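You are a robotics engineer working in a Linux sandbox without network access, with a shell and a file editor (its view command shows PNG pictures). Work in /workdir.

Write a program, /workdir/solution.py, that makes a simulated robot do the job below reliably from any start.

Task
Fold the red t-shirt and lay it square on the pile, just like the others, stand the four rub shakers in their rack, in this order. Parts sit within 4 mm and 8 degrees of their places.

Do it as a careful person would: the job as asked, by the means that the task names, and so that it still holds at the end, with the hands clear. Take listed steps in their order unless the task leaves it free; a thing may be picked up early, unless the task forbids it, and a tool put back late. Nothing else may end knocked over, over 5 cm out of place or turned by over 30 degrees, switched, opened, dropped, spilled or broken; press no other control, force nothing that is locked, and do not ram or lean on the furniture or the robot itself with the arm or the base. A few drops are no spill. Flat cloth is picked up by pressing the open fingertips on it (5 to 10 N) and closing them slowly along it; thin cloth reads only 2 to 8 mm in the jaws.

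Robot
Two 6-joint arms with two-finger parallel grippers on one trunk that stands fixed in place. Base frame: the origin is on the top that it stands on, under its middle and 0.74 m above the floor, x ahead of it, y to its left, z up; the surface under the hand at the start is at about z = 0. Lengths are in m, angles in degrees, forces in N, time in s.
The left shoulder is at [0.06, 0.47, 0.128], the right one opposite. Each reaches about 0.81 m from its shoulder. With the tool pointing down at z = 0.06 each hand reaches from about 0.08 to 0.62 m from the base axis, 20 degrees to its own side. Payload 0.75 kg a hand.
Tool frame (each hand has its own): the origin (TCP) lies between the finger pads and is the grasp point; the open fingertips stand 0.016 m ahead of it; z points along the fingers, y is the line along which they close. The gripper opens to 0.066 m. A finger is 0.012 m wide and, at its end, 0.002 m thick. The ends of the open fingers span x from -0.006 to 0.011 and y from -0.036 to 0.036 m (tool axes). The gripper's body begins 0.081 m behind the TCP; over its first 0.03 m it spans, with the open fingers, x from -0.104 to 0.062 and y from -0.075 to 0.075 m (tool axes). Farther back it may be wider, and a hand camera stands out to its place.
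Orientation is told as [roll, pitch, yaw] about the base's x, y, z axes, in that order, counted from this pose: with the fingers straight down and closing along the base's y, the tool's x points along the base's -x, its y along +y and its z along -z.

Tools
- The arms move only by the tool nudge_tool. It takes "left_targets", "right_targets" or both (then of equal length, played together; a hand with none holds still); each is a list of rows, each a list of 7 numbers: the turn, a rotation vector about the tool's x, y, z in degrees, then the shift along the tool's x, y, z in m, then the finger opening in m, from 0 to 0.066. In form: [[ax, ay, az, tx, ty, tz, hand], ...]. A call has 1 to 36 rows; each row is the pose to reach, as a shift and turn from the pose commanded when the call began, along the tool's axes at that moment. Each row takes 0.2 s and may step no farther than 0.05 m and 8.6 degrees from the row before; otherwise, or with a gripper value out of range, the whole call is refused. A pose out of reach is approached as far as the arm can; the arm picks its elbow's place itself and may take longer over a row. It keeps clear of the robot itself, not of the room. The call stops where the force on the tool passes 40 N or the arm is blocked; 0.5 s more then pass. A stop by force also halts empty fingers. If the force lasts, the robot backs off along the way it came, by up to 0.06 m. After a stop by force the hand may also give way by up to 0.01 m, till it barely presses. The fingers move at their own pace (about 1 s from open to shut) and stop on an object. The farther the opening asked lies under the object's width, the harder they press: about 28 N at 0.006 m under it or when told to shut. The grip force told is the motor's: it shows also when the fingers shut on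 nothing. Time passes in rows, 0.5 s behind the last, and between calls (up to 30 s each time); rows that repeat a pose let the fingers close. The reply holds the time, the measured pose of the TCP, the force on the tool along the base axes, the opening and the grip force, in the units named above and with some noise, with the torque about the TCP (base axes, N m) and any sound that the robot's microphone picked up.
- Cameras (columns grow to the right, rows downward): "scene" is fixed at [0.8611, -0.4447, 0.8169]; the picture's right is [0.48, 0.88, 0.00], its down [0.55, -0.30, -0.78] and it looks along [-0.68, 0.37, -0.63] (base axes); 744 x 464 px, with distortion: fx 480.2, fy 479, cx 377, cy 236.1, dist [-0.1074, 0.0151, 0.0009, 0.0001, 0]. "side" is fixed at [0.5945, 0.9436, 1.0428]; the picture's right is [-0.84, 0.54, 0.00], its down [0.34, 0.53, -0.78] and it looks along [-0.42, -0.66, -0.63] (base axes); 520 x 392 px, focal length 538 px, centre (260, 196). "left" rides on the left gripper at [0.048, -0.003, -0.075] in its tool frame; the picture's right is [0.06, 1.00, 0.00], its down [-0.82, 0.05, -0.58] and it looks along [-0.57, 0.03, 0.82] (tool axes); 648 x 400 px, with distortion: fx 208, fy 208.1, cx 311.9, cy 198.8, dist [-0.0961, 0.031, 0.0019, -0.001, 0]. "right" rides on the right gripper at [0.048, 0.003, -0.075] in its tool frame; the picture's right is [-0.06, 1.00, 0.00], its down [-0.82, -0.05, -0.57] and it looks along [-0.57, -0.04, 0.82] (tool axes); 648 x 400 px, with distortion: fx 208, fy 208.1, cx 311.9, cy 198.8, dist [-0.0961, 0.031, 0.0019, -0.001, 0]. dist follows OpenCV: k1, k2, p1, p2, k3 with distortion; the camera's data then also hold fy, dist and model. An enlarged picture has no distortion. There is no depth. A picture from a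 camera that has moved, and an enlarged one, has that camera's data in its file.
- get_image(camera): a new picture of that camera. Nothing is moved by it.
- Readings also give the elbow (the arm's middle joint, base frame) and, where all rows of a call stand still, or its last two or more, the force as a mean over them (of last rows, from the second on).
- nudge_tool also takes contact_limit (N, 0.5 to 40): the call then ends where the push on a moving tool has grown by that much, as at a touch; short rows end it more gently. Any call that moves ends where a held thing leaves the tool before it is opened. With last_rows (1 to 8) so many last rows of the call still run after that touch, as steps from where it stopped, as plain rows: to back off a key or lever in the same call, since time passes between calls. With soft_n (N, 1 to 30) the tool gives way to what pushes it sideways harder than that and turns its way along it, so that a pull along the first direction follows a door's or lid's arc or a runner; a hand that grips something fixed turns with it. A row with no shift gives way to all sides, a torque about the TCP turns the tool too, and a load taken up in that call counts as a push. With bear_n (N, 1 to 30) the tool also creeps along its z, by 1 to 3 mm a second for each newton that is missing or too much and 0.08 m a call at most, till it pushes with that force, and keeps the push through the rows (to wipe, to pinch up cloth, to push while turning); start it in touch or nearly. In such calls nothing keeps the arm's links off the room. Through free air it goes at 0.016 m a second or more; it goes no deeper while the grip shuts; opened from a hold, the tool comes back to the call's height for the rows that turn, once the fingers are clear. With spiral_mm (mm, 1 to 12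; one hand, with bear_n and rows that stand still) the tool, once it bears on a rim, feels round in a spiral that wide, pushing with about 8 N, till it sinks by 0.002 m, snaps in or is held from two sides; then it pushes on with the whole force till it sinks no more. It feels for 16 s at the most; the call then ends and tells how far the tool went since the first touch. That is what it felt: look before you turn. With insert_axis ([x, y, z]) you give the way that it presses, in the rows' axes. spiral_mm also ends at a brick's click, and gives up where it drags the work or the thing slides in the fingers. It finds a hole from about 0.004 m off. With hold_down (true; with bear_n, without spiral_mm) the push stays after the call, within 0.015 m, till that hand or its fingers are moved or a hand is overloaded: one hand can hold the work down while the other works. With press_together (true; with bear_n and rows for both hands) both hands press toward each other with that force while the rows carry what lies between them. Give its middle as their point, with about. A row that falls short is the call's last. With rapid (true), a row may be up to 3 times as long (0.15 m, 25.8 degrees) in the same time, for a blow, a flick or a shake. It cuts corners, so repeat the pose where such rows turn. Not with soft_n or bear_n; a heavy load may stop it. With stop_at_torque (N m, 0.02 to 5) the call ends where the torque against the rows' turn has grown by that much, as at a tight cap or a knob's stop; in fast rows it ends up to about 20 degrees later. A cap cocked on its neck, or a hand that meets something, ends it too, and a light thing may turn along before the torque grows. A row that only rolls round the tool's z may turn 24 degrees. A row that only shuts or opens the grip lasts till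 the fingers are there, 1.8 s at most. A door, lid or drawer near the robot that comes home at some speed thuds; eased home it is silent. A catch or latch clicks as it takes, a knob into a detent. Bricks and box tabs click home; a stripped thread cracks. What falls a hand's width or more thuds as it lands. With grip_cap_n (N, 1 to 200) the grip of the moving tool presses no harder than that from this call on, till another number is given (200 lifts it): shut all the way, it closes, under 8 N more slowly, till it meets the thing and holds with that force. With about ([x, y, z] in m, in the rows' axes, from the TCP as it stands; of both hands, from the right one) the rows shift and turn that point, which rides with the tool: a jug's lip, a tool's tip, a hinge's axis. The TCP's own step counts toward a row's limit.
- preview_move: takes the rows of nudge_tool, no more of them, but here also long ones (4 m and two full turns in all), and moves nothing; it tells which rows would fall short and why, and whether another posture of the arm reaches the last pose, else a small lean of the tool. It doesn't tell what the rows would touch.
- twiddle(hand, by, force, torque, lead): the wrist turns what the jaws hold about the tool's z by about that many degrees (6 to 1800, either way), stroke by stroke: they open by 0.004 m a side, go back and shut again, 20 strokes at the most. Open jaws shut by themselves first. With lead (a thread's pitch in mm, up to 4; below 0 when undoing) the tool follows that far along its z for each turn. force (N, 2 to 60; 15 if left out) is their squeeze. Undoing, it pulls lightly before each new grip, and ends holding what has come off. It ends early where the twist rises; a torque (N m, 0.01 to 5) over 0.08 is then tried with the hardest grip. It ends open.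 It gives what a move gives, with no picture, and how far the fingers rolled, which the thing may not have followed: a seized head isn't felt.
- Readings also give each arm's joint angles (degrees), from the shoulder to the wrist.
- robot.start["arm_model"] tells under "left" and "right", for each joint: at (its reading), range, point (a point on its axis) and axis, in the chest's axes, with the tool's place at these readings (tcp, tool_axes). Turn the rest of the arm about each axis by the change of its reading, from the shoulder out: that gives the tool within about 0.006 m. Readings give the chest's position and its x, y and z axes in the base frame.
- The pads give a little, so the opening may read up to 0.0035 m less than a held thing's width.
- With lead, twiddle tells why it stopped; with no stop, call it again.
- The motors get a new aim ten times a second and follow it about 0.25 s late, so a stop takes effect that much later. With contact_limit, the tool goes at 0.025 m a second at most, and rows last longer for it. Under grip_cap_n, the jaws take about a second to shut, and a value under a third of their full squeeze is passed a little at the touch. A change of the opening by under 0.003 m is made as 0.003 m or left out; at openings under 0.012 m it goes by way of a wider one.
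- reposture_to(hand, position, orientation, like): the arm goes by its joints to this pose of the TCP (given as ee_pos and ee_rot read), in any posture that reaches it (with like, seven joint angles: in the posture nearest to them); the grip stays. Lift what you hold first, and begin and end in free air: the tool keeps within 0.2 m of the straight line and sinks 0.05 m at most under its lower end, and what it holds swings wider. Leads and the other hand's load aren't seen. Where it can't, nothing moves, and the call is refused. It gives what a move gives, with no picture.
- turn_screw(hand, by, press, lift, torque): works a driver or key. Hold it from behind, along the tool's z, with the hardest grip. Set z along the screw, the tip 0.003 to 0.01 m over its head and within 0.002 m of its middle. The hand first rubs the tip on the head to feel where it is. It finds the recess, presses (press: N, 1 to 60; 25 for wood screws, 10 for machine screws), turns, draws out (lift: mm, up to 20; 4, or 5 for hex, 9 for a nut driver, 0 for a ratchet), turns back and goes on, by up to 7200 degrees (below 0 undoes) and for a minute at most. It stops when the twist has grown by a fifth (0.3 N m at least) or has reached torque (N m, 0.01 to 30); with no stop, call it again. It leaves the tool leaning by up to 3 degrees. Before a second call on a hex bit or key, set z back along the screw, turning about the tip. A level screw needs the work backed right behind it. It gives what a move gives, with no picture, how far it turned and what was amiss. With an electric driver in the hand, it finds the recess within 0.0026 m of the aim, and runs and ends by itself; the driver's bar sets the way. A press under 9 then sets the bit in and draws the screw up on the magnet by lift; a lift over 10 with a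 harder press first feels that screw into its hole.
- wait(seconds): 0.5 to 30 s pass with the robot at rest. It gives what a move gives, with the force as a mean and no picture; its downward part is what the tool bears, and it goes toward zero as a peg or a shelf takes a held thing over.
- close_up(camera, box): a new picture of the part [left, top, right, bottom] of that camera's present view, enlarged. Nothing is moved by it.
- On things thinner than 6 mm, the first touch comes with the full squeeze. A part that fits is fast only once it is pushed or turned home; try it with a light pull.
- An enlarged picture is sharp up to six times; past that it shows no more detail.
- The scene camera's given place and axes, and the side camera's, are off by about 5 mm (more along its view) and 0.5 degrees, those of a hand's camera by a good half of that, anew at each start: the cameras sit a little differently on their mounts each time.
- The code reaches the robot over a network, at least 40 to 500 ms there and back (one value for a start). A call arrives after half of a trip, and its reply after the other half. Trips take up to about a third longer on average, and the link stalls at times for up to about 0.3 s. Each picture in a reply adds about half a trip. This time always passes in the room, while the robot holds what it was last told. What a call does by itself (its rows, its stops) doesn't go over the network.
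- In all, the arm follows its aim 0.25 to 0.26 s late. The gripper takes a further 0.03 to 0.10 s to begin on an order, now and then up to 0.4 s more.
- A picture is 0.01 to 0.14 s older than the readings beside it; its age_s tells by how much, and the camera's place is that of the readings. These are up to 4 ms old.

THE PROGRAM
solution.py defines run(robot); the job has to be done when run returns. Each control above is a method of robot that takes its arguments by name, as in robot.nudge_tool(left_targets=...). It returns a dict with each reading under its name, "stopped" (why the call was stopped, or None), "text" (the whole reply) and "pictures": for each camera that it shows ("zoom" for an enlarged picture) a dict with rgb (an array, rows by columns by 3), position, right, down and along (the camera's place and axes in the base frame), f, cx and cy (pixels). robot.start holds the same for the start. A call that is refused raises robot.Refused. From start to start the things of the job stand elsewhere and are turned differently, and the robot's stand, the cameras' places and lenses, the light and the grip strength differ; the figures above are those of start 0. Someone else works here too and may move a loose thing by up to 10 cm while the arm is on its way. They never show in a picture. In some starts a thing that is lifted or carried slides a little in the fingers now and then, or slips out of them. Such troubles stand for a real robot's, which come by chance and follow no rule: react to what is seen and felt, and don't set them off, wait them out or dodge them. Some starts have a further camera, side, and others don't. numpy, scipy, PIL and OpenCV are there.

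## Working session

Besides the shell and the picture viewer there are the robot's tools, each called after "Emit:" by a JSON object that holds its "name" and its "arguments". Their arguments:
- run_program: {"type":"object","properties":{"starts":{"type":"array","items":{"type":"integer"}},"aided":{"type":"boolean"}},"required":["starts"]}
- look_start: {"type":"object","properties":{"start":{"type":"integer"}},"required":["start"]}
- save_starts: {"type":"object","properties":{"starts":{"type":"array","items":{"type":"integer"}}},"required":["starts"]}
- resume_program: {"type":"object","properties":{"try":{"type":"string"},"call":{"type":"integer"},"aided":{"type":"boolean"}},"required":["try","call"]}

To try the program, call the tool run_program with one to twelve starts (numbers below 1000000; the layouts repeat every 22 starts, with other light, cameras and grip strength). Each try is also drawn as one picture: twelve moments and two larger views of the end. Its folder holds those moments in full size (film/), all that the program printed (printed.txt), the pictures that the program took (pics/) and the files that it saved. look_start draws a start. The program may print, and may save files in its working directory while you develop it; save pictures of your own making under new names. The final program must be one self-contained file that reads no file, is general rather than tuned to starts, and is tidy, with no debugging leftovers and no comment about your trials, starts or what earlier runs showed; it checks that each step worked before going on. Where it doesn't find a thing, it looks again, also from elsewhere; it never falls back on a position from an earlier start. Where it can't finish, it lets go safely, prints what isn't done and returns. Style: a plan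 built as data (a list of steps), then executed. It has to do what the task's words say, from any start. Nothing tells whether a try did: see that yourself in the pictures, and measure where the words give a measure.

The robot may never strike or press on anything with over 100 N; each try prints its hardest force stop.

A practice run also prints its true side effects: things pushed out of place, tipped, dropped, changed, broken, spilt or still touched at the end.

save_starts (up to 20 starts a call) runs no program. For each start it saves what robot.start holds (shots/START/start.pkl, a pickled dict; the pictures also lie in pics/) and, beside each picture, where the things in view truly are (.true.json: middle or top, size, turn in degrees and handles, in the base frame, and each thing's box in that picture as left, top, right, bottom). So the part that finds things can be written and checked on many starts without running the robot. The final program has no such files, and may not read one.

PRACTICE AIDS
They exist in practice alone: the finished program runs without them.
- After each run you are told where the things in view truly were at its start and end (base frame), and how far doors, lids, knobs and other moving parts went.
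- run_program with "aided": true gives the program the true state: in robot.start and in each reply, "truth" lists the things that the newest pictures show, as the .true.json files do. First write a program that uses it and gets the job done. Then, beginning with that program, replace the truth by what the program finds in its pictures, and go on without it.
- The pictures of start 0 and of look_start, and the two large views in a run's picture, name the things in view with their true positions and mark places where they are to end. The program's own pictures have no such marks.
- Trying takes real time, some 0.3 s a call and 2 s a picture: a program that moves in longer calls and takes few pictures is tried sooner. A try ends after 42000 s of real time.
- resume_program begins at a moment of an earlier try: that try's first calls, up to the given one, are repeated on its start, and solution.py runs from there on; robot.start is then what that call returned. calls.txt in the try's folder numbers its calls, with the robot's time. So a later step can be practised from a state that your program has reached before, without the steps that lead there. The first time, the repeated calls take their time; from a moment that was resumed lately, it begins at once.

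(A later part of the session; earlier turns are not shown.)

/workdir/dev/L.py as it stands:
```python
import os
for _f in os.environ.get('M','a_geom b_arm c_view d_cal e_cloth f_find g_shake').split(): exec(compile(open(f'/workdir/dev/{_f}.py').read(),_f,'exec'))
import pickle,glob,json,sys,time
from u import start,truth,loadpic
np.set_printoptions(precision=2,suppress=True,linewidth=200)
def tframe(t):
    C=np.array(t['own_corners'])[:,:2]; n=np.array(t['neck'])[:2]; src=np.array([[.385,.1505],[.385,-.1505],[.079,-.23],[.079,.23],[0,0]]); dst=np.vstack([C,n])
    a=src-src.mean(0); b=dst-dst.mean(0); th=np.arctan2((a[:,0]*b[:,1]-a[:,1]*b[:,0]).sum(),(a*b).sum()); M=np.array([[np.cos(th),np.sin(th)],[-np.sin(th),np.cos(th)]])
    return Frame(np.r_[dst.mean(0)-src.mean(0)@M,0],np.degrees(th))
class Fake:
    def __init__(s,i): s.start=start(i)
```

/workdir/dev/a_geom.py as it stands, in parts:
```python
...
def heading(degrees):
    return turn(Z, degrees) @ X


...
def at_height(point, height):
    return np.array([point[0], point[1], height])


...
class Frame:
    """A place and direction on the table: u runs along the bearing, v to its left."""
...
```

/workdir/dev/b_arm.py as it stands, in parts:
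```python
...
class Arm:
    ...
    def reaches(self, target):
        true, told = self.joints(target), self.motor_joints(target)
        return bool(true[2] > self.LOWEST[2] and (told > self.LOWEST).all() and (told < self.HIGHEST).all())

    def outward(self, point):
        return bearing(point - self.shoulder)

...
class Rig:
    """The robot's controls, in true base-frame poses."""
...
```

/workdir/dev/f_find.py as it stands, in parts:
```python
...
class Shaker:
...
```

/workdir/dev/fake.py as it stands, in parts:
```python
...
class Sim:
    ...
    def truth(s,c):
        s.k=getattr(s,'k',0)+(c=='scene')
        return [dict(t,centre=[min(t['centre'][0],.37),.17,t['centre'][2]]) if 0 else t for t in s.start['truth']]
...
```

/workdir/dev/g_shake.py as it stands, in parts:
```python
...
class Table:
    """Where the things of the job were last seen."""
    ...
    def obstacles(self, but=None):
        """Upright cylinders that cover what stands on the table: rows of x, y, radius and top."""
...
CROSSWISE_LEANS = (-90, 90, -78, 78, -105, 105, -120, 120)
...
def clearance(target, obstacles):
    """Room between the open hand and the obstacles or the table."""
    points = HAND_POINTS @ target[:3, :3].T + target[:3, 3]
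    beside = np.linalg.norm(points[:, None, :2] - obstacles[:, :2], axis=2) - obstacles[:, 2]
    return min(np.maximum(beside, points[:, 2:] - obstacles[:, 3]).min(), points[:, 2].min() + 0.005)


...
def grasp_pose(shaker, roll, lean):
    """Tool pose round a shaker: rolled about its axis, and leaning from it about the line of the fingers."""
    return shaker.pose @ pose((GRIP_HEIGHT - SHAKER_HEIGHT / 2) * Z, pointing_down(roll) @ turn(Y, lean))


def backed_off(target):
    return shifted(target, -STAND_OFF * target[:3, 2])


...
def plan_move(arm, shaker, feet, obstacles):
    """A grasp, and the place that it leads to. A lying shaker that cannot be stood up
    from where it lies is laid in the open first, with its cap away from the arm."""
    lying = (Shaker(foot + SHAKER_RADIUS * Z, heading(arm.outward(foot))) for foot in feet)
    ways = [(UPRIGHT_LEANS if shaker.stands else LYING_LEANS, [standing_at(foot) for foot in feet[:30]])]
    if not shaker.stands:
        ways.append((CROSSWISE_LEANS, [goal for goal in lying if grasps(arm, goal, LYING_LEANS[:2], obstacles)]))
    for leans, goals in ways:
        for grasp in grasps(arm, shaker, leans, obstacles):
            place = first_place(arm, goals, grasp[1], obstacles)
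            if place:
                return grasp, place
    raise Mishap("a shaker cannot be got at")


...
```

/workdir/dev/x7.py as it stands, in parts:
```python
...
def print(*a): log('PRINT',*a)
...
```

```bash
cd /workdir/dev; cat > t16.py <<'E'
from fake import *
for i in (1,2,7):
    rig=Rig(Fake(i)); tb=Table(rig); T=truth(i); tb.loose=[Shaker(np.array(t['centre']),Z) for t in T if t['name']=='rub shaker']; s=tb.loose[i%4]; s.centre[2]=.023; s.axis=heading(i*77)
    t=max([t for t in T if t['name'].startswith('folded')],key=lambda t:t['centre'][2]); tb.pile=Frame(at_height(t['centre'],0),t['yaw']-90); tb.rack=Frame(at_height([t for t in T if t['name']=='display rack'][0]['centre'],0),0)
    arm=rig.arms['left' if s.centre[1]>0 else 'right']; O=tb.obstacles(s); print(i,s.centre,i*77%360,[x.centre for x in tb.loose])
    for roll in(0,180):
        print([(l,round(clearance(p,O),3),round(clearance(backed_off(p),O),3),int(arm.reaches(p))) for l in CROSSWISE_LEANS for p in [grasp_pose(s,roll,l)] if p[2,2]<0])
E
python3 -W ignore t16.py | sed 's/np.float64//g'
```

```text
1 [0.05 0.29 0.02] 77 [array([ 0.03, -0.27,  0.05]), array([0.05, 0.29, 0.02]), array([0.21, 0.42, 0.05]), array([ 0.22, -0.27,  0.05])]
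[(-90, (-0.02), (-0.02), 1), (-78, (-0.035), (-0.048), 1), (-105, (0.004), (0.021), 0), (-120, (0.014), (0.067), 0)]
[(90, (0.012), (0.015), 1), (78, (0.002), (-0.011), 1), (105, (0.013), (0.052), 1), (120, (0.014), (0.07), 1)]
2 [ 0.2  -0.48  0.02] 154 [array([0.11, 0.34, 0.05]), array([0.11, 0.21, 0.05]), array([ 0.2 , -0.48,  0.02]), array([ 0.2 , -0.37,  0.05])]
[(-90, (-0.05), (-0.031), 1), (-78, (-0.049), (-0.041), 1), (-105, (-0.034), (-0.009), 1), (-120, (-0.007), (0.024), 0)]
[(90, (-0.021), (-0.021), 1), (78, (-0.031), (-0.038), 1), (105, (-0.003), (0.012), 1), (120, (-0.003), (0.045), 1)]
7 [ 0.21 -0.4   0.02] 179 [array([0.05, 0.34, 0.05]), array([ 0.07, -0.31,  0.05]), array([0.12, 0.19, 0.05]), array([ 0.21, -0.4 ,  0.02])]
[(-90, (-0.023), (-0.023), 1), (-78, (-0.029), (-0.03), 1), (-105, (-0.007), (0.007), 1), (-120, (0.014), (0.049), 0)]
[(90, (0.007), (0.007), 1), (78, (-0.002), (-0.011), 1), (105, (0.013), (0.038), 1), (120, (0.013), (0.052), 1)]
```

```bash
cd /workdir/dev; python3 - <<'E'
s=open('g_shake.py').read()
s=s.replace("heading(arm.outward(foot))) for foot in feet)","heading(arm.outward(foot) + aside))\n             for foot in feet for aside in (0, 60, -60))")
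open('g_shake.py','w').write(s)
E
./mk a_geom.py b_arm.py c_view.py d_cal.py e_cloth.py f_find.py g_shake.py x_dev.py x7.py; LIE=1 python3 -W ignore t6.py 1 7 15 16 17 18 19 20 21
```

```text
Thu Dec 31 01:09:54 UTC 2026
1 106 756 5 min sep 0.483 []
7 111 796 5 min sep 0.488 []
15 100 626 4 min sep 0.481 []
16 94 658 4 min sep 0.486 []
17 97 651 4 min sep 0.486 []
18 60 422 9 min sep 0.517 ['PRINT a shaker cannot be got at; looking again', 'PRINT a shaker cannot be got at; looking again']
19 109 722 5 min sep 0.484 []
20 95 689 4 min sep 0.488 []
21 106 732 4 min sep 0.484 []
```

Emit:
{"name": "run_program", "arguments": {"starts": [1,3,5,8,10,12,15,17,20,23], "aided": true}}

```text
start 1: the program ran to its end; ended at 318 s after 220 calls; force stops 0; side effects: none; picture: runs/013_start1/film.png
truly, at the start (base frame, m): red t-shirt middle [0.324, 0.044, 0.002], its own corners (two of the hem, then the upper outer ends) [[0.523, 0.202, 0.002], [0.535, -0.099, 0.003], [0.232, -0.19, 0.003], [0.214, 0.27, 0.003]], the middle of its top edge [0.144, 0.037, 0.002], 100% lying open; rub shaker middle [0.223, -0.269, 0.046], turned -161.0 degrees; rub shaker middle [0.029, -0.268, 0.046], turned 38.0 degrees; rub shaker middle [0.206, 0.423, 0.046], turned 98.0 degrees; rub shaker middle [0.054, 0.293, 0.046], turned -101.0 degrees; folded red t-shirt middle [0.391, 0.423, 0.051], turned 106.0 degrees; folded red t-shirt middle [0.398, 0.421, 0.03], turned 108.0 degrees; display rack middle [0.36, -0.295, 0.014], turned 90.0 degrees; folded red t-shirt middle [0.39, 0.424, 0.01], turned 105.0 degrees
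truly, at the end (base frame, m): red t-shirt middle [0.324, 0.044, 0.002], its own corners (two of the hem, then the upper outer ends) [[0.523, 0.202, 0.002], [0.535, -0.099, 0.003], [0.232, -0.19, 0.003], [0.214, 0.27, 0.003]], the middle of its top edge [0.144, 0.037, 0.002], 100% lying open; rub shaker middle [0.319, -0.336, 0.058], turned 175.0 degrees; rub shaker middle [0.398, -0.336, 0.058], turned -37.0 degrees; rub shaker middle [0.206, 0.423, 0.046], turned 98.0 degrees; rub shaker middle [0.054, 0.293, 0.046], turned -101.0 degrees; folded red t-shirt middle [0.391, 0.423, 0.051], turned 106.0 degrees; folded red t-shirt middle [0.398, 0.421, 0.03], turned 108.0 degrees; folded red t-shirt middle [0.39, 0.424, 0.01], turned 105.0 degrees; display rack middle [0.359, -0.295, 0.014], turned 90.0 degrees

start 3: the program ran to its end; ended at 203 s after 141 calls; force stops 0; side effects: none; picture: runs/013_start3/film.png
truly, at the start (base frame, m): red t-shirt middle [0.296, -0.059, 0.002], its own corners (two of the hem, then the upper outer ends) [[0.496, 0.098, 0.002], [0.506, -0.203, 0.002], [0.203, -0.293, 0.003], [0.187, 0.167, 0.003]], the middle of its top edge [0.116, -0.066, 0.002], 100% lying open; rub shaker middle [0.199, -0.448, 0.046], turned -53.0 degrees; rub shaker middle [0.131, -0.28, 0.046], turned -46.0 degrees; rub shaker middle [0.215, 0.248, 0.046], turned 139.0 degrees; rub shaker middle [0.15, 0.346, 0.046], turned -175.0 degrees; display rack middle [0.36, -0.395, 0.014], turned 90.0 degrees; folded red t-shirt middle [0.394, 0.285, 0.051], turned 104.0 degrees; folded red t-shirt middle [0.4, 0.283, 0.03], turned 105.0 degrees; folded red t-shirt middle [0.393, 0.287, 0.01], turned 103.0 degrees
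truly, at the end (base frame, m): red t-shirt middle [0.296, -0.059, 0.002], its own corners (two of the hem, then the upper outer ends) [[0.496, 0.098, 0.002], [0.506, -0.203, 0.002], [0.203, -0.293, 0.002], [0.187, 0.167, 0.003]], the middle of its top edge [0.116, -0.066, 0.002], 100% lying open; rub shaker middle [0.397, -0.436, 0.058], turned -57.0 degrees; rub shaker middle [0.317, -0.436, 0.058], turned -107.0 degrees; rub shaker middle [0.398, -0.355, 0.058], turned 84.0 degrees; rub shaker middle [0.317, -0.355, 0.058], turned 138.0 degrees; display rack middle [0.358, -0.395, 0.014], turned 90.0 degrees; folded red t-shirt middle [0.394, 0.285, 0.051], turned 104.0 degrees; folded red t-shirt middle [0.4, 0.283, 0.03], turned 105.0 degrees; folded red t-shirt middle [0.393, 0.287, 0.01], turned 103.0 degrees

start 5: the program ran to its end; ended at 226 s after 134 calls; force stops 0; side effects: none; picture: runs/013_start5/film.png
truly, at the start (base frame, m): red t-shirt middle [0.315, 0.046, 0.002], its own corners (two of the hem, then the upper outer ends) [[0.517, 0.201, 0.002], [0.523, -0.1, 0.002], [0.219, -0.187, 0.003], [0.209, 0.274, 0.003]], the middle of its top edge [0.135, 0.042, 0.002], 100% lying open; rub shaker middle [0.155, -0.193, 0.046], turned 143.0 degrees; rub shaker middle [0.222, -0.395, 0.046], turned -79.0 degrees; rub shaker middle [0.045, 0.29, 0.046], turned -48.0 degrees; rub shaker middle [0.154, 0.329, 0.046], turned 112.0 degrees; display rack middle [0.36, -0.295, 0.014], turned 90.0 degrees; folded red t-shirt middle [0.392, 0.378, 0.051], turned 100.0 degrees; folded red t-shirt middle [0.398, 0.376, 0.03], turned 101.0 degrees; folded red t-shirt middle [0.391, 0.38, 0.01], turned 98.0 degrees
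truly, at the end (base frame, m): red t-shirt middle [0.315, 0.046, 0.002], its own corners (two of the hem, then the upper outer ends) [[0.517, 0.201, 0.002], [0.523, -0.1, 0.002], [0.219, -0.187, 0.002], [0.209, 0.274, 0.002]], the middle of its top edge [0.135, 0.042, 0.002], 100% lying open; rub shaker middle [0.316, -0.338, 0.058], turned 96.0 degrees; rub shaker middle [0.397, -0.338, 0.058], turned -84.0 degrees; rub shaker middle [0.397, -0.258, 0.058], turned -65.0 degrees; rub shaker middle [0.318, -0.256, 0.058], turned 69.0 degrees; folded red t-shirt middle [0.392, 0.378, 0.051], turned 100.0 degrees; folded red t-shirt middle [0.398, 0.376, 0.03], turned 101.0 degrees; folded red t-shirt middle [0.391, 0.38, 0.01], turned 98.0 degrees; display rack middle [0.357, -0.297, 0.014], turned 90.0 degrees

start 8: the program ran to its end; ended at 227 s after 142 calls; force stops 0; side effects: none; picture: runs/013_start8/film.png
truly, at the start (base frame, m): red t-shirt middle [0.305, -0.1, 0.002], its own corners (two of the hem, then the upper outer ends) [[0.505, 0.057, 0.002], [0.515, -0.244, 0.003], [0.212, -0.334, 0.003], [0.196, 0.126, 0.003]], the middle of its top edge [0.125, -0.107, 0.002], 100% lying open; rub shaker middle [0.234, -0.536, 0.046], turned -170.0 degrees; rub shaker middle [0.194, -0.377, 0.046], turned 82.0 degrees; rub shaker middle [0.047, 0.167, 0.046], turned -93.0 degrees; rub shaker middle [0.196, 0.349, 0.046], turned 159.0 degrees; folded red t-shirt middle [0.391, 0.302, 0.051], turned 97.0 degrees; display rack middle [0.36, -0.445, 0.014], turned 90.0 degrees; folded red t-shirt middle [0.397, 0.3, 0.03], turned 98.0 degrees; folded red t-shirt middle [0.39, 0.305, 0.01], turned 96.0 degrees
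truly, at the end (base frame, m): red t-shirt middle [0.305, -0.1, 0.002], its own corners (two of the hem, then the upper outer ends) [[0.505, 0.057, 0.002], [0.515, -0.244, 0.003], [0.212, -0.334, 0.003], [0.196, 0.126, 0.003]], the middle of its top edge [0.125, -0.107, 0.002], 100% lying open; rub shaker middle [0.321, -0.483, 0.058], turned -154.0 degrees; rub shaker middle [0.399, -0.483, 0.058], turned 47.0 degrees; rub shaker middle [0.401, -0.403, 0.058], turned -115.0 degrees; rub shaker middle [0.321, -0.403, 0.058], turned 102.0 degrees; display rack middle [0.36, -0.444, 0.014], turned 90.0 degrees; folded red t-shirt middle [0.391, 0.302, 0.051], turned 97.0 degrees; folded red t-shirt middle [0.397, 0.3, 0.03], turned 98.0 degrees; folded red t-shirt middle [0.39, 0.305, 0.01], turned 96.0 degrees

start 10: the program ran to its end; ended at 234 s after 126 calls; force stops 0; side effects: none; picture: runs/013_start10/film.png
truly, at the start (base frame, m): red t-shirt middle [0.305, -0.05, 0.002], its own corners (two of the hem, then the upper outer ends) [[0.505, 0.107, 0.002], [0.515, -0.194, 0.003], [0.212, -0.284, 0.003], [0.196, 0.176, 0.003]], the middle of its top edge [0.125, -0.057, 0.002], 100% lying open; rub shaker middle [0.17, -0.343, 0.046], turned 8.0 degrees; rub shaker middle [0.23, -0.533, 0.046], turned -8.0 degrees; rub shaker middle [0.06, 0.234, 0.046], turned 178.0 degrees; rub shaker middle [0.137, 0.217, 0.046], turned -145.0 degrees; display rack middle [0.36, -0.395, 0.014], turned 90.0 degrees; folded red t-shirt middle [0.377, 0.261, 0.051], turned 89.0 degrees; folded red t-shirt middle [0.382, 0.261, 0.03], turned 90.0 degrees; folded red t-shirt middle [0.376, 0.267, 0.01], turned 88.0 degrees
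truly, at the end (base frame, m): red t-shirt middle [0.305, -0.05, 0.002], its own corners (two of the hem, then the upper outer ends) [[0.505, 0.107, 0.002], [0.515, -0.194, 0.003], [0.212, -0.284, 0.003], [0.196, 0.176, 0.003]], the middle of its top edge [0.125, -0.057, 0.002], 100% lying open; rub shaker middle [0.4, -0.436, 0.058], turned -36.0 degrees; rub shaker middle [0.319, -0.436, 0.058], turned 18.0 degrees; rub shaker middle [0.319, -0.355, 0.058], turned 168.0 degrees; rub shaker middle [0.4, -0.354, 0.058], turned 173.0 degrees; display rack middle [0.36, -0.395, 0.014], turned 90.0 degrees; folded red t-shirt middle [0.377, 0.261, 0.051], turned 89.0 degrees; folded red t-shirt middle [0.382, 0.261, 0.03], turned 90.0 degrees; folded red t-shirt middle [0.376, 0.267, 0.01], turned 88.0 degrees

start 12: the program ran to its end; ended at 226 s after 143 calls; force stops 0; side effects: none; picture: runs/013_start12/film.png
truly, at the start (base frame, m): red t-shirt middle [0.25, -0.054, 0.002], its own corners (two of the hem, then the upper outer ends) [[0.456, 0.096, 0.002], [0.454, -0.205, 0.003], [0.147, -0.282, 0.003], [0.15, 0.176, 0.003]], the middle of its top edge [0.07, -0.054, 0.002], 100% lying open; rub shaker middle [0.202, -0.437, 0.046], turned 94.0 degrees; rub shaker middle [0.105, -0.219, 0.047], turned -83.0 degrees; rub shaker middle [0.186, 0.236, 0.046], turned 40.0 degrees; rub shaker middle [0.089, 0.309, 0.046], turned 3.0 degrees; display rack middle [0.36, -0.395, 0.014], turned 90.0 degrees; folded red t-shirt middle [0.38, 0.289, 0.051], turned 97.0 degrees; folded red t-shirt middle [0.385, 0.286, 0.03], turned 99.0 degrees; folded red t-shirt middle [0.378, 0.291, 0.01], turned 96.0 degrees
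truly, at the end (base frame, m): red t-shirt middle [0.25, -0.054, 0.002], its own corners (two of the hem, then the upper outer ends) [[0.456, 0.096, 0.002], [0.454, -0.205, 0.002], [0.147, -0.282, 0.002], [0.15, 0.177, 0.003]], the middle of its top edge [0.07, -0.054, 0.002], 100% lying open; rub shaker middle [0.398, -0.436, 0.058], turned 87.0 degrees; rub shaker middle [0.32, -0.437, 0.058], turned -154.0 degrees; rub shaker middle [0.399, -0.355, 0.058], turned -7.0 degrees; rub shaker middle [0.319, -0.354, 0.058], turned -24.0 degrees; display rack middle [0.36, -0.395, 0.014], turned 90.0 degrees; folded red t-shirt middle [0.38, 0.289, 0.051], turned 97.0 degrees; folded red t-shirt middle [0.385, 0.286, 0.03], turned 99.0 degrees; folded red t-shirt middle [0.378, 0.291, 0.01], turned 96.0 degrees

start 15: the program ran to its end; ended at 313 s after 217 calls; force stops 0; side effects: none; picture: runs/013_start15/film.png
truly, at the start (base frame, m): red t-shirt middle [0.305, 0.05, 0.002], its own corners (two of the hem, then the upper outer ends) [[0.505, 0.207, 0.002], [0.515, -0.094, 0.003], [0.212, -0.184, 0.003], [0.196, 0.276, 0.003]], the middle of its top edge [0.125, 0.043, 0.002], 100% lying open; rub shaker middle [0.221, -0.342, 0.046], turned 5.0 degrees; rub shaker middle [0.133, -0.249, 0.046], turned -148.0 degrees; rub shaker middle [0.204, 0.322, 0.046], turned 81.0 degrees; rub shaker middle [0.232, 0.501, 0.046], turned 19.0 degrees; display rack middle [0.36, -0.295, 0.014], turned 90.0 degrees; folded red t-shirt middle [0.397, 0.41, 0.051], turned 86.0 degrees; folded red t-shirt middle [0.403, 0.41, 0.03], turned 87.0 degrees; folded red t-shirt middle [0.398, 0.416, 0.01], turned 85.0 degrees
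truly, at the end (base frame, m): red t-shirt middle [0.305, 0.05, 0.002], its own corners (two of the hem, then the upper outer ends) [[0.505, 0.207, 0.002], [0.515, -0.094, 0.003], [0.212, -0.184, 0.003], [0.196, 0.276, 0.003]], the middle of its top edge [0.125, 0.043, 0.002], 100% lying open; rub shaker middle [0.396, -0.335, 0.058], turned -11.0 degrees; rub shaker middle [0.317, -0.333, 0.058], turned 167.0 degrees; rub shaker middle [0.204, 0.322, 0.046], turned 81.0 degrees; rub shaker middle [0.232, 0.501, 0.046], turned 19.0 degrees; folded red t-shirt middle [0.397, 0.41, 0.051], turned 86.0 degrees; folded red t-shirt middle [0.403, 0.41, 0.03], turned 87.0 degrees; folded red t-shirt middle [0.398, 0.416, 0.01], turned 85.0 degrees; display rack middle [0.358, -0.295, 0.014], turned 89.0 degrees

start 17: the program ran to its end; ended at 288 s after 239 calls; force stops 0; side effects: none; picture: runs/013_start17/film.png
truly, at the start (base frame, m): red t-shirt middle [0.275, -0.052, 0.002], its own corners (two of the hem, then the upper outer ends) [[0.478, 0.102, 0.002], [0.483, -0.199, 0.003], [0.178, -0.284, 0.003], [0.17, 0.176, 0.003]], the middle of its top edge [0.095, -0.055, 0.002], 100% lying open; rub shaker middle [0.228, -0.348, 0.046], turned -76.0 degrees; rub shaker middle [0.108, -0.318, 0.046], turned 121.0 degrees; rub shaker middle [0.117, 0.21, 0.046], turned -90.0 degrees; rub shaker middle [0.207, 0.338, 0.046], turned -19.0 degrees; display rack middle [0.36, -0.395, 0.014], turned 90.0 degrees; folded red t-shirt middle [0.401, 0.294, 0.051], turned 100.0 degrees; folded red t-shirt middle [0.407, 0.292, 0.03], turned 101.0 degrees; folded red t-shirt middle [0.399, 0.296, 0.01], turned 99.0 degrees
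truly, at the end (base frame, m): red t-shirt middle [0.275, -0.052, 0.002], its own corners (two of the hem, then the upper outer ends) [[0.478, 0.102, 0.002], [0.483, -0.199, 0.003], [0.178, -0.284, 0.003], [0.17, 0.176, 0.003]], the middle of its top edge [0.095, -0.055, 0.002], 100% lying open; rub shaker middle [0.478, -0.576, 0.058], turned -129.0 degrees; rub shaker middle [0.391, -0.54, 0.05], turned 62.0 degrees; rub shaker middle [0.117, 0.21, 0.046], turned -90.0 degrees; rub shaker middle [0.207, 0.338, 0.046], turned -19.0 degrees; folded red t-shirt middle [0.401, 0.294, 0.051], turned 100.0 degrees; display rack middle [0.426, -0.554, 0.014], turned 112.0 degrees; folded red t-shirt middle [0.407, 0.292, 0.03], turned 101.0 degrees; folded red t-shirt middle [0.399, 0.296, 0.01], turned 99.0 degrees

start 20: the program ran to its end; ended at 350 s after 236 calls; force stops 0; side effects: none; picture: runs/013_start20/film.png
truly, at the start (base frame, m): red t-shirt middle [0.255, -0.05, 0.002], its own corners (two of the hem, then the upper outer ends) [[0.455, 0.108, 0.002], [0.465, -0.194, 0.003], [0.162, -0.284, 0.003], [0.146, 0.176, 0.003]], the middle of its top edge [0.075, -0.056, 0.002], 100% lying open; rub shaker middle [0.038, -0.332, 0.046], turned 63.0 degrees; rub shaker middle [0.073, -0.253, 0.046], turned -136.0 degrees; rub shaker middle [0.033, 0.16, 0.046], turned -104.0 degrees; rub shaker middle [0.069, 0.27, 0.046], turned -106.0 degrees; display rack middle [0.31, -0.395, 0.014], turned 90.0 degrees; folded red t-shirt middle [0.312, 0.296, 0.051], turned 92.0 degrees; folded red t-shirt middle [0.318, 0.295, 0.03], turned 93.0 degrees; folded red t-shirt middle [0.311, 0.302, 0.01], turned 91.0 degrees
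truly, at the end (base frame, m): red t-shirt middle [0.255, -0.05, 0.002], its own corners (two of the hem, then the upper outer ends) [[0.455, 0.108, 0.002], [0.465, -0.194, 0.003], [0.162, -0.284, 0.003], [0.146, 0.177, 0.003]], the middle of its top edge [0.075, -0.056, 0.002], 100% lying open; rub shaker middle [0.333, -0.448, 0.058], turned -33.0 degrees; rub shaker middle [0.253, -0.447, 0.058], turned 144.0 degrees; rub shaker middle [0.395, -0.343, 0.038], turned -11.0 degrees; rub shaker middle [0.069, 0.27, 0.046], turned -106.0 degrees; display rack middle [0.295, -0.408, 0.014], turned 89.0 degrees; folded red t-shirt middle [0.312, 0.296, 0.051], turned 92.0 degrees; folded red t-shirt middle [0.318, 0.295, 0.03], turned 93.0 degrees; folded red t-shirt middle [0.311, 0.302, 0.01], turned 91.0 degrees

start 23: the program ran to its end; ended at 248 s after 134 calls; force stops 0; side effects: none; picture: runs/013_start23/film.png
truly, at the start (base frame, m): red t-shirt middle [0.324, 0.044, 0.002], its own corners (two of the hem, then the upper outer ends) [[0.523, 0.202, 0.002], [0.535, -0.099, 0.003], [0.232, -0.19, 0.003], [0.214, 0.27, 0.003]], the middle of its top edge [0.144, 0.037, 0.002], 100% lying open; rub shaker middle [0.223, -0.269, 0.046], turned -161.0 degrees; rub shaker middle [0.029, -0.268, 0.046], turned 38.0 degrees; rub shaker middle [0.206, 0.423, 0.046], turned 98.0 degrees; rub shaker middle [0.054, 0.293, 0.046], turned -101.0 degrees; display rack middle [0.36, -0.295, 0.014], turned 90.0 degrees; folded red t-shirt middle [0.391, 0.423, 0.051], turned 106.0 degrees; folded red t-shirt middle [0.398, 0.421, 0.03], turned 108.0 degrees; folded red t-shirt middle [0.39, 0.424, 0.01], turned 105.0 degrees
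truly, at the end (base frame, m): red t-shirt middle [0.324, 0.044, 0.002], its own corners (two of the hem, then the upper outer ends) [[0.523, 0.202, 0.002], [0.535, -0.099, 0.002], [0.232, -0.19, 0.002], [0.214, 0.27, 0.003]], the middle of its top edge [0.144, 0.036, 0.002], 100% lying open; rub shaker middle [0.319, -0.336, 0.058], turned 177.0 degrees; rub shaker middle [0.401, -0.337, 0.058], turned -39.0 degrees; rub shaker middle [0.319, -0.255, 0.058], turned 48.0 degrees; rub shaker middle [0.399, -0.255, 0.058], turned -112.0 degrees; folded red t-shirt middle [0.391, 0.423, 0.051], turned 106.0 degrees; folded red t-shirt middle [0.398, 0.421, 0.03], turned 108.0 degrees; folded red t-shirt middle [0.39, 0.424, 0.01], turned 105.0 degrees; display rack middle [0.36, -0.296, 0.014], turned 90.0 degrees
```

```bash
cd /workdir; ls; ls dev; wc -l dev/*.py
```

```text
dev
pics
runs
shots
solution.py
start0
D.py
L.py
a_geom.py
b_arm.py
c_view.py
cal.py
d_cal.py
des.py
e1.py
e2.py
e3.py
e_cloth.py
f_find.py
fake.py
fit.pkl
fr.py
g_shake.py
lay.py
lib0.py
mk
mkr
ms.py
ov.py
reg.py
reg2.py
reg3.py
sag.py
sh.py
sheet.py
t1.py
t10.py
t11.py
t12.py
t13.py
t14.py
t15.py
t16.py
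t2.py
t3.py
t4.py
t5.py
t6.py
t7.py
t8.py
t9.py
u.py
x1.py
x2.py
x3.py
x4.py
x5.py
x6.py
x7.py
x_dev.py
zs.py
    11 dev/D.py
    11 dev/L.py
   105 dev/a_geom.py
   285 dev/b_arm.py
   105 dev/c_view.py
    60 dev/cal.py
   122 dev/d_cal.py
    43 dev/des.py
    19 dev/e1.py
    23 dev/e2.py
    20 dev/e3.py
    51 dev/e_cloth.py
   126 dev/f_find.py
    30 dev/fake.py
    19 dev/fr.py
   319 dev/g_shake.py
    18 dev/lay.py
   107 dev/lib0.py
    12 dev/ms.py
    15 dev/ov.py
    44 dev/reg.py
    28 dev/reg2.py
    33 dev/reg3.py
    21 dev/sag.py
    12 dev/sh.py
    11 dev/sheet.py
    14 dev/t1.py
    12 dev/t10.py
     9 dev/t11.py
    10 dev/t12.py
    11 dev/t13.py
    19 dev/t14.py
     5 dev/t15.py
     7 dev/t16.py
    22 dev/t2.py
    12 dev/t3.py
    17 dev/t4.py
    13 dev/t5.py
    19 dev/t6.py
    19 dev/t7.py
    18 dev/t8.py
    16 dev/t9.py
    23 dev/u.py
    24 dev/x1.py
    64 dev/x2.py
    16 dev/x3.py
    11 dev/x4.py
    73 dev/x5.py
    43 dev/x6.py
    29 dev/x7.py
    47 dev/x_dev.py
     8 dev/zs.py
  2211 total
```

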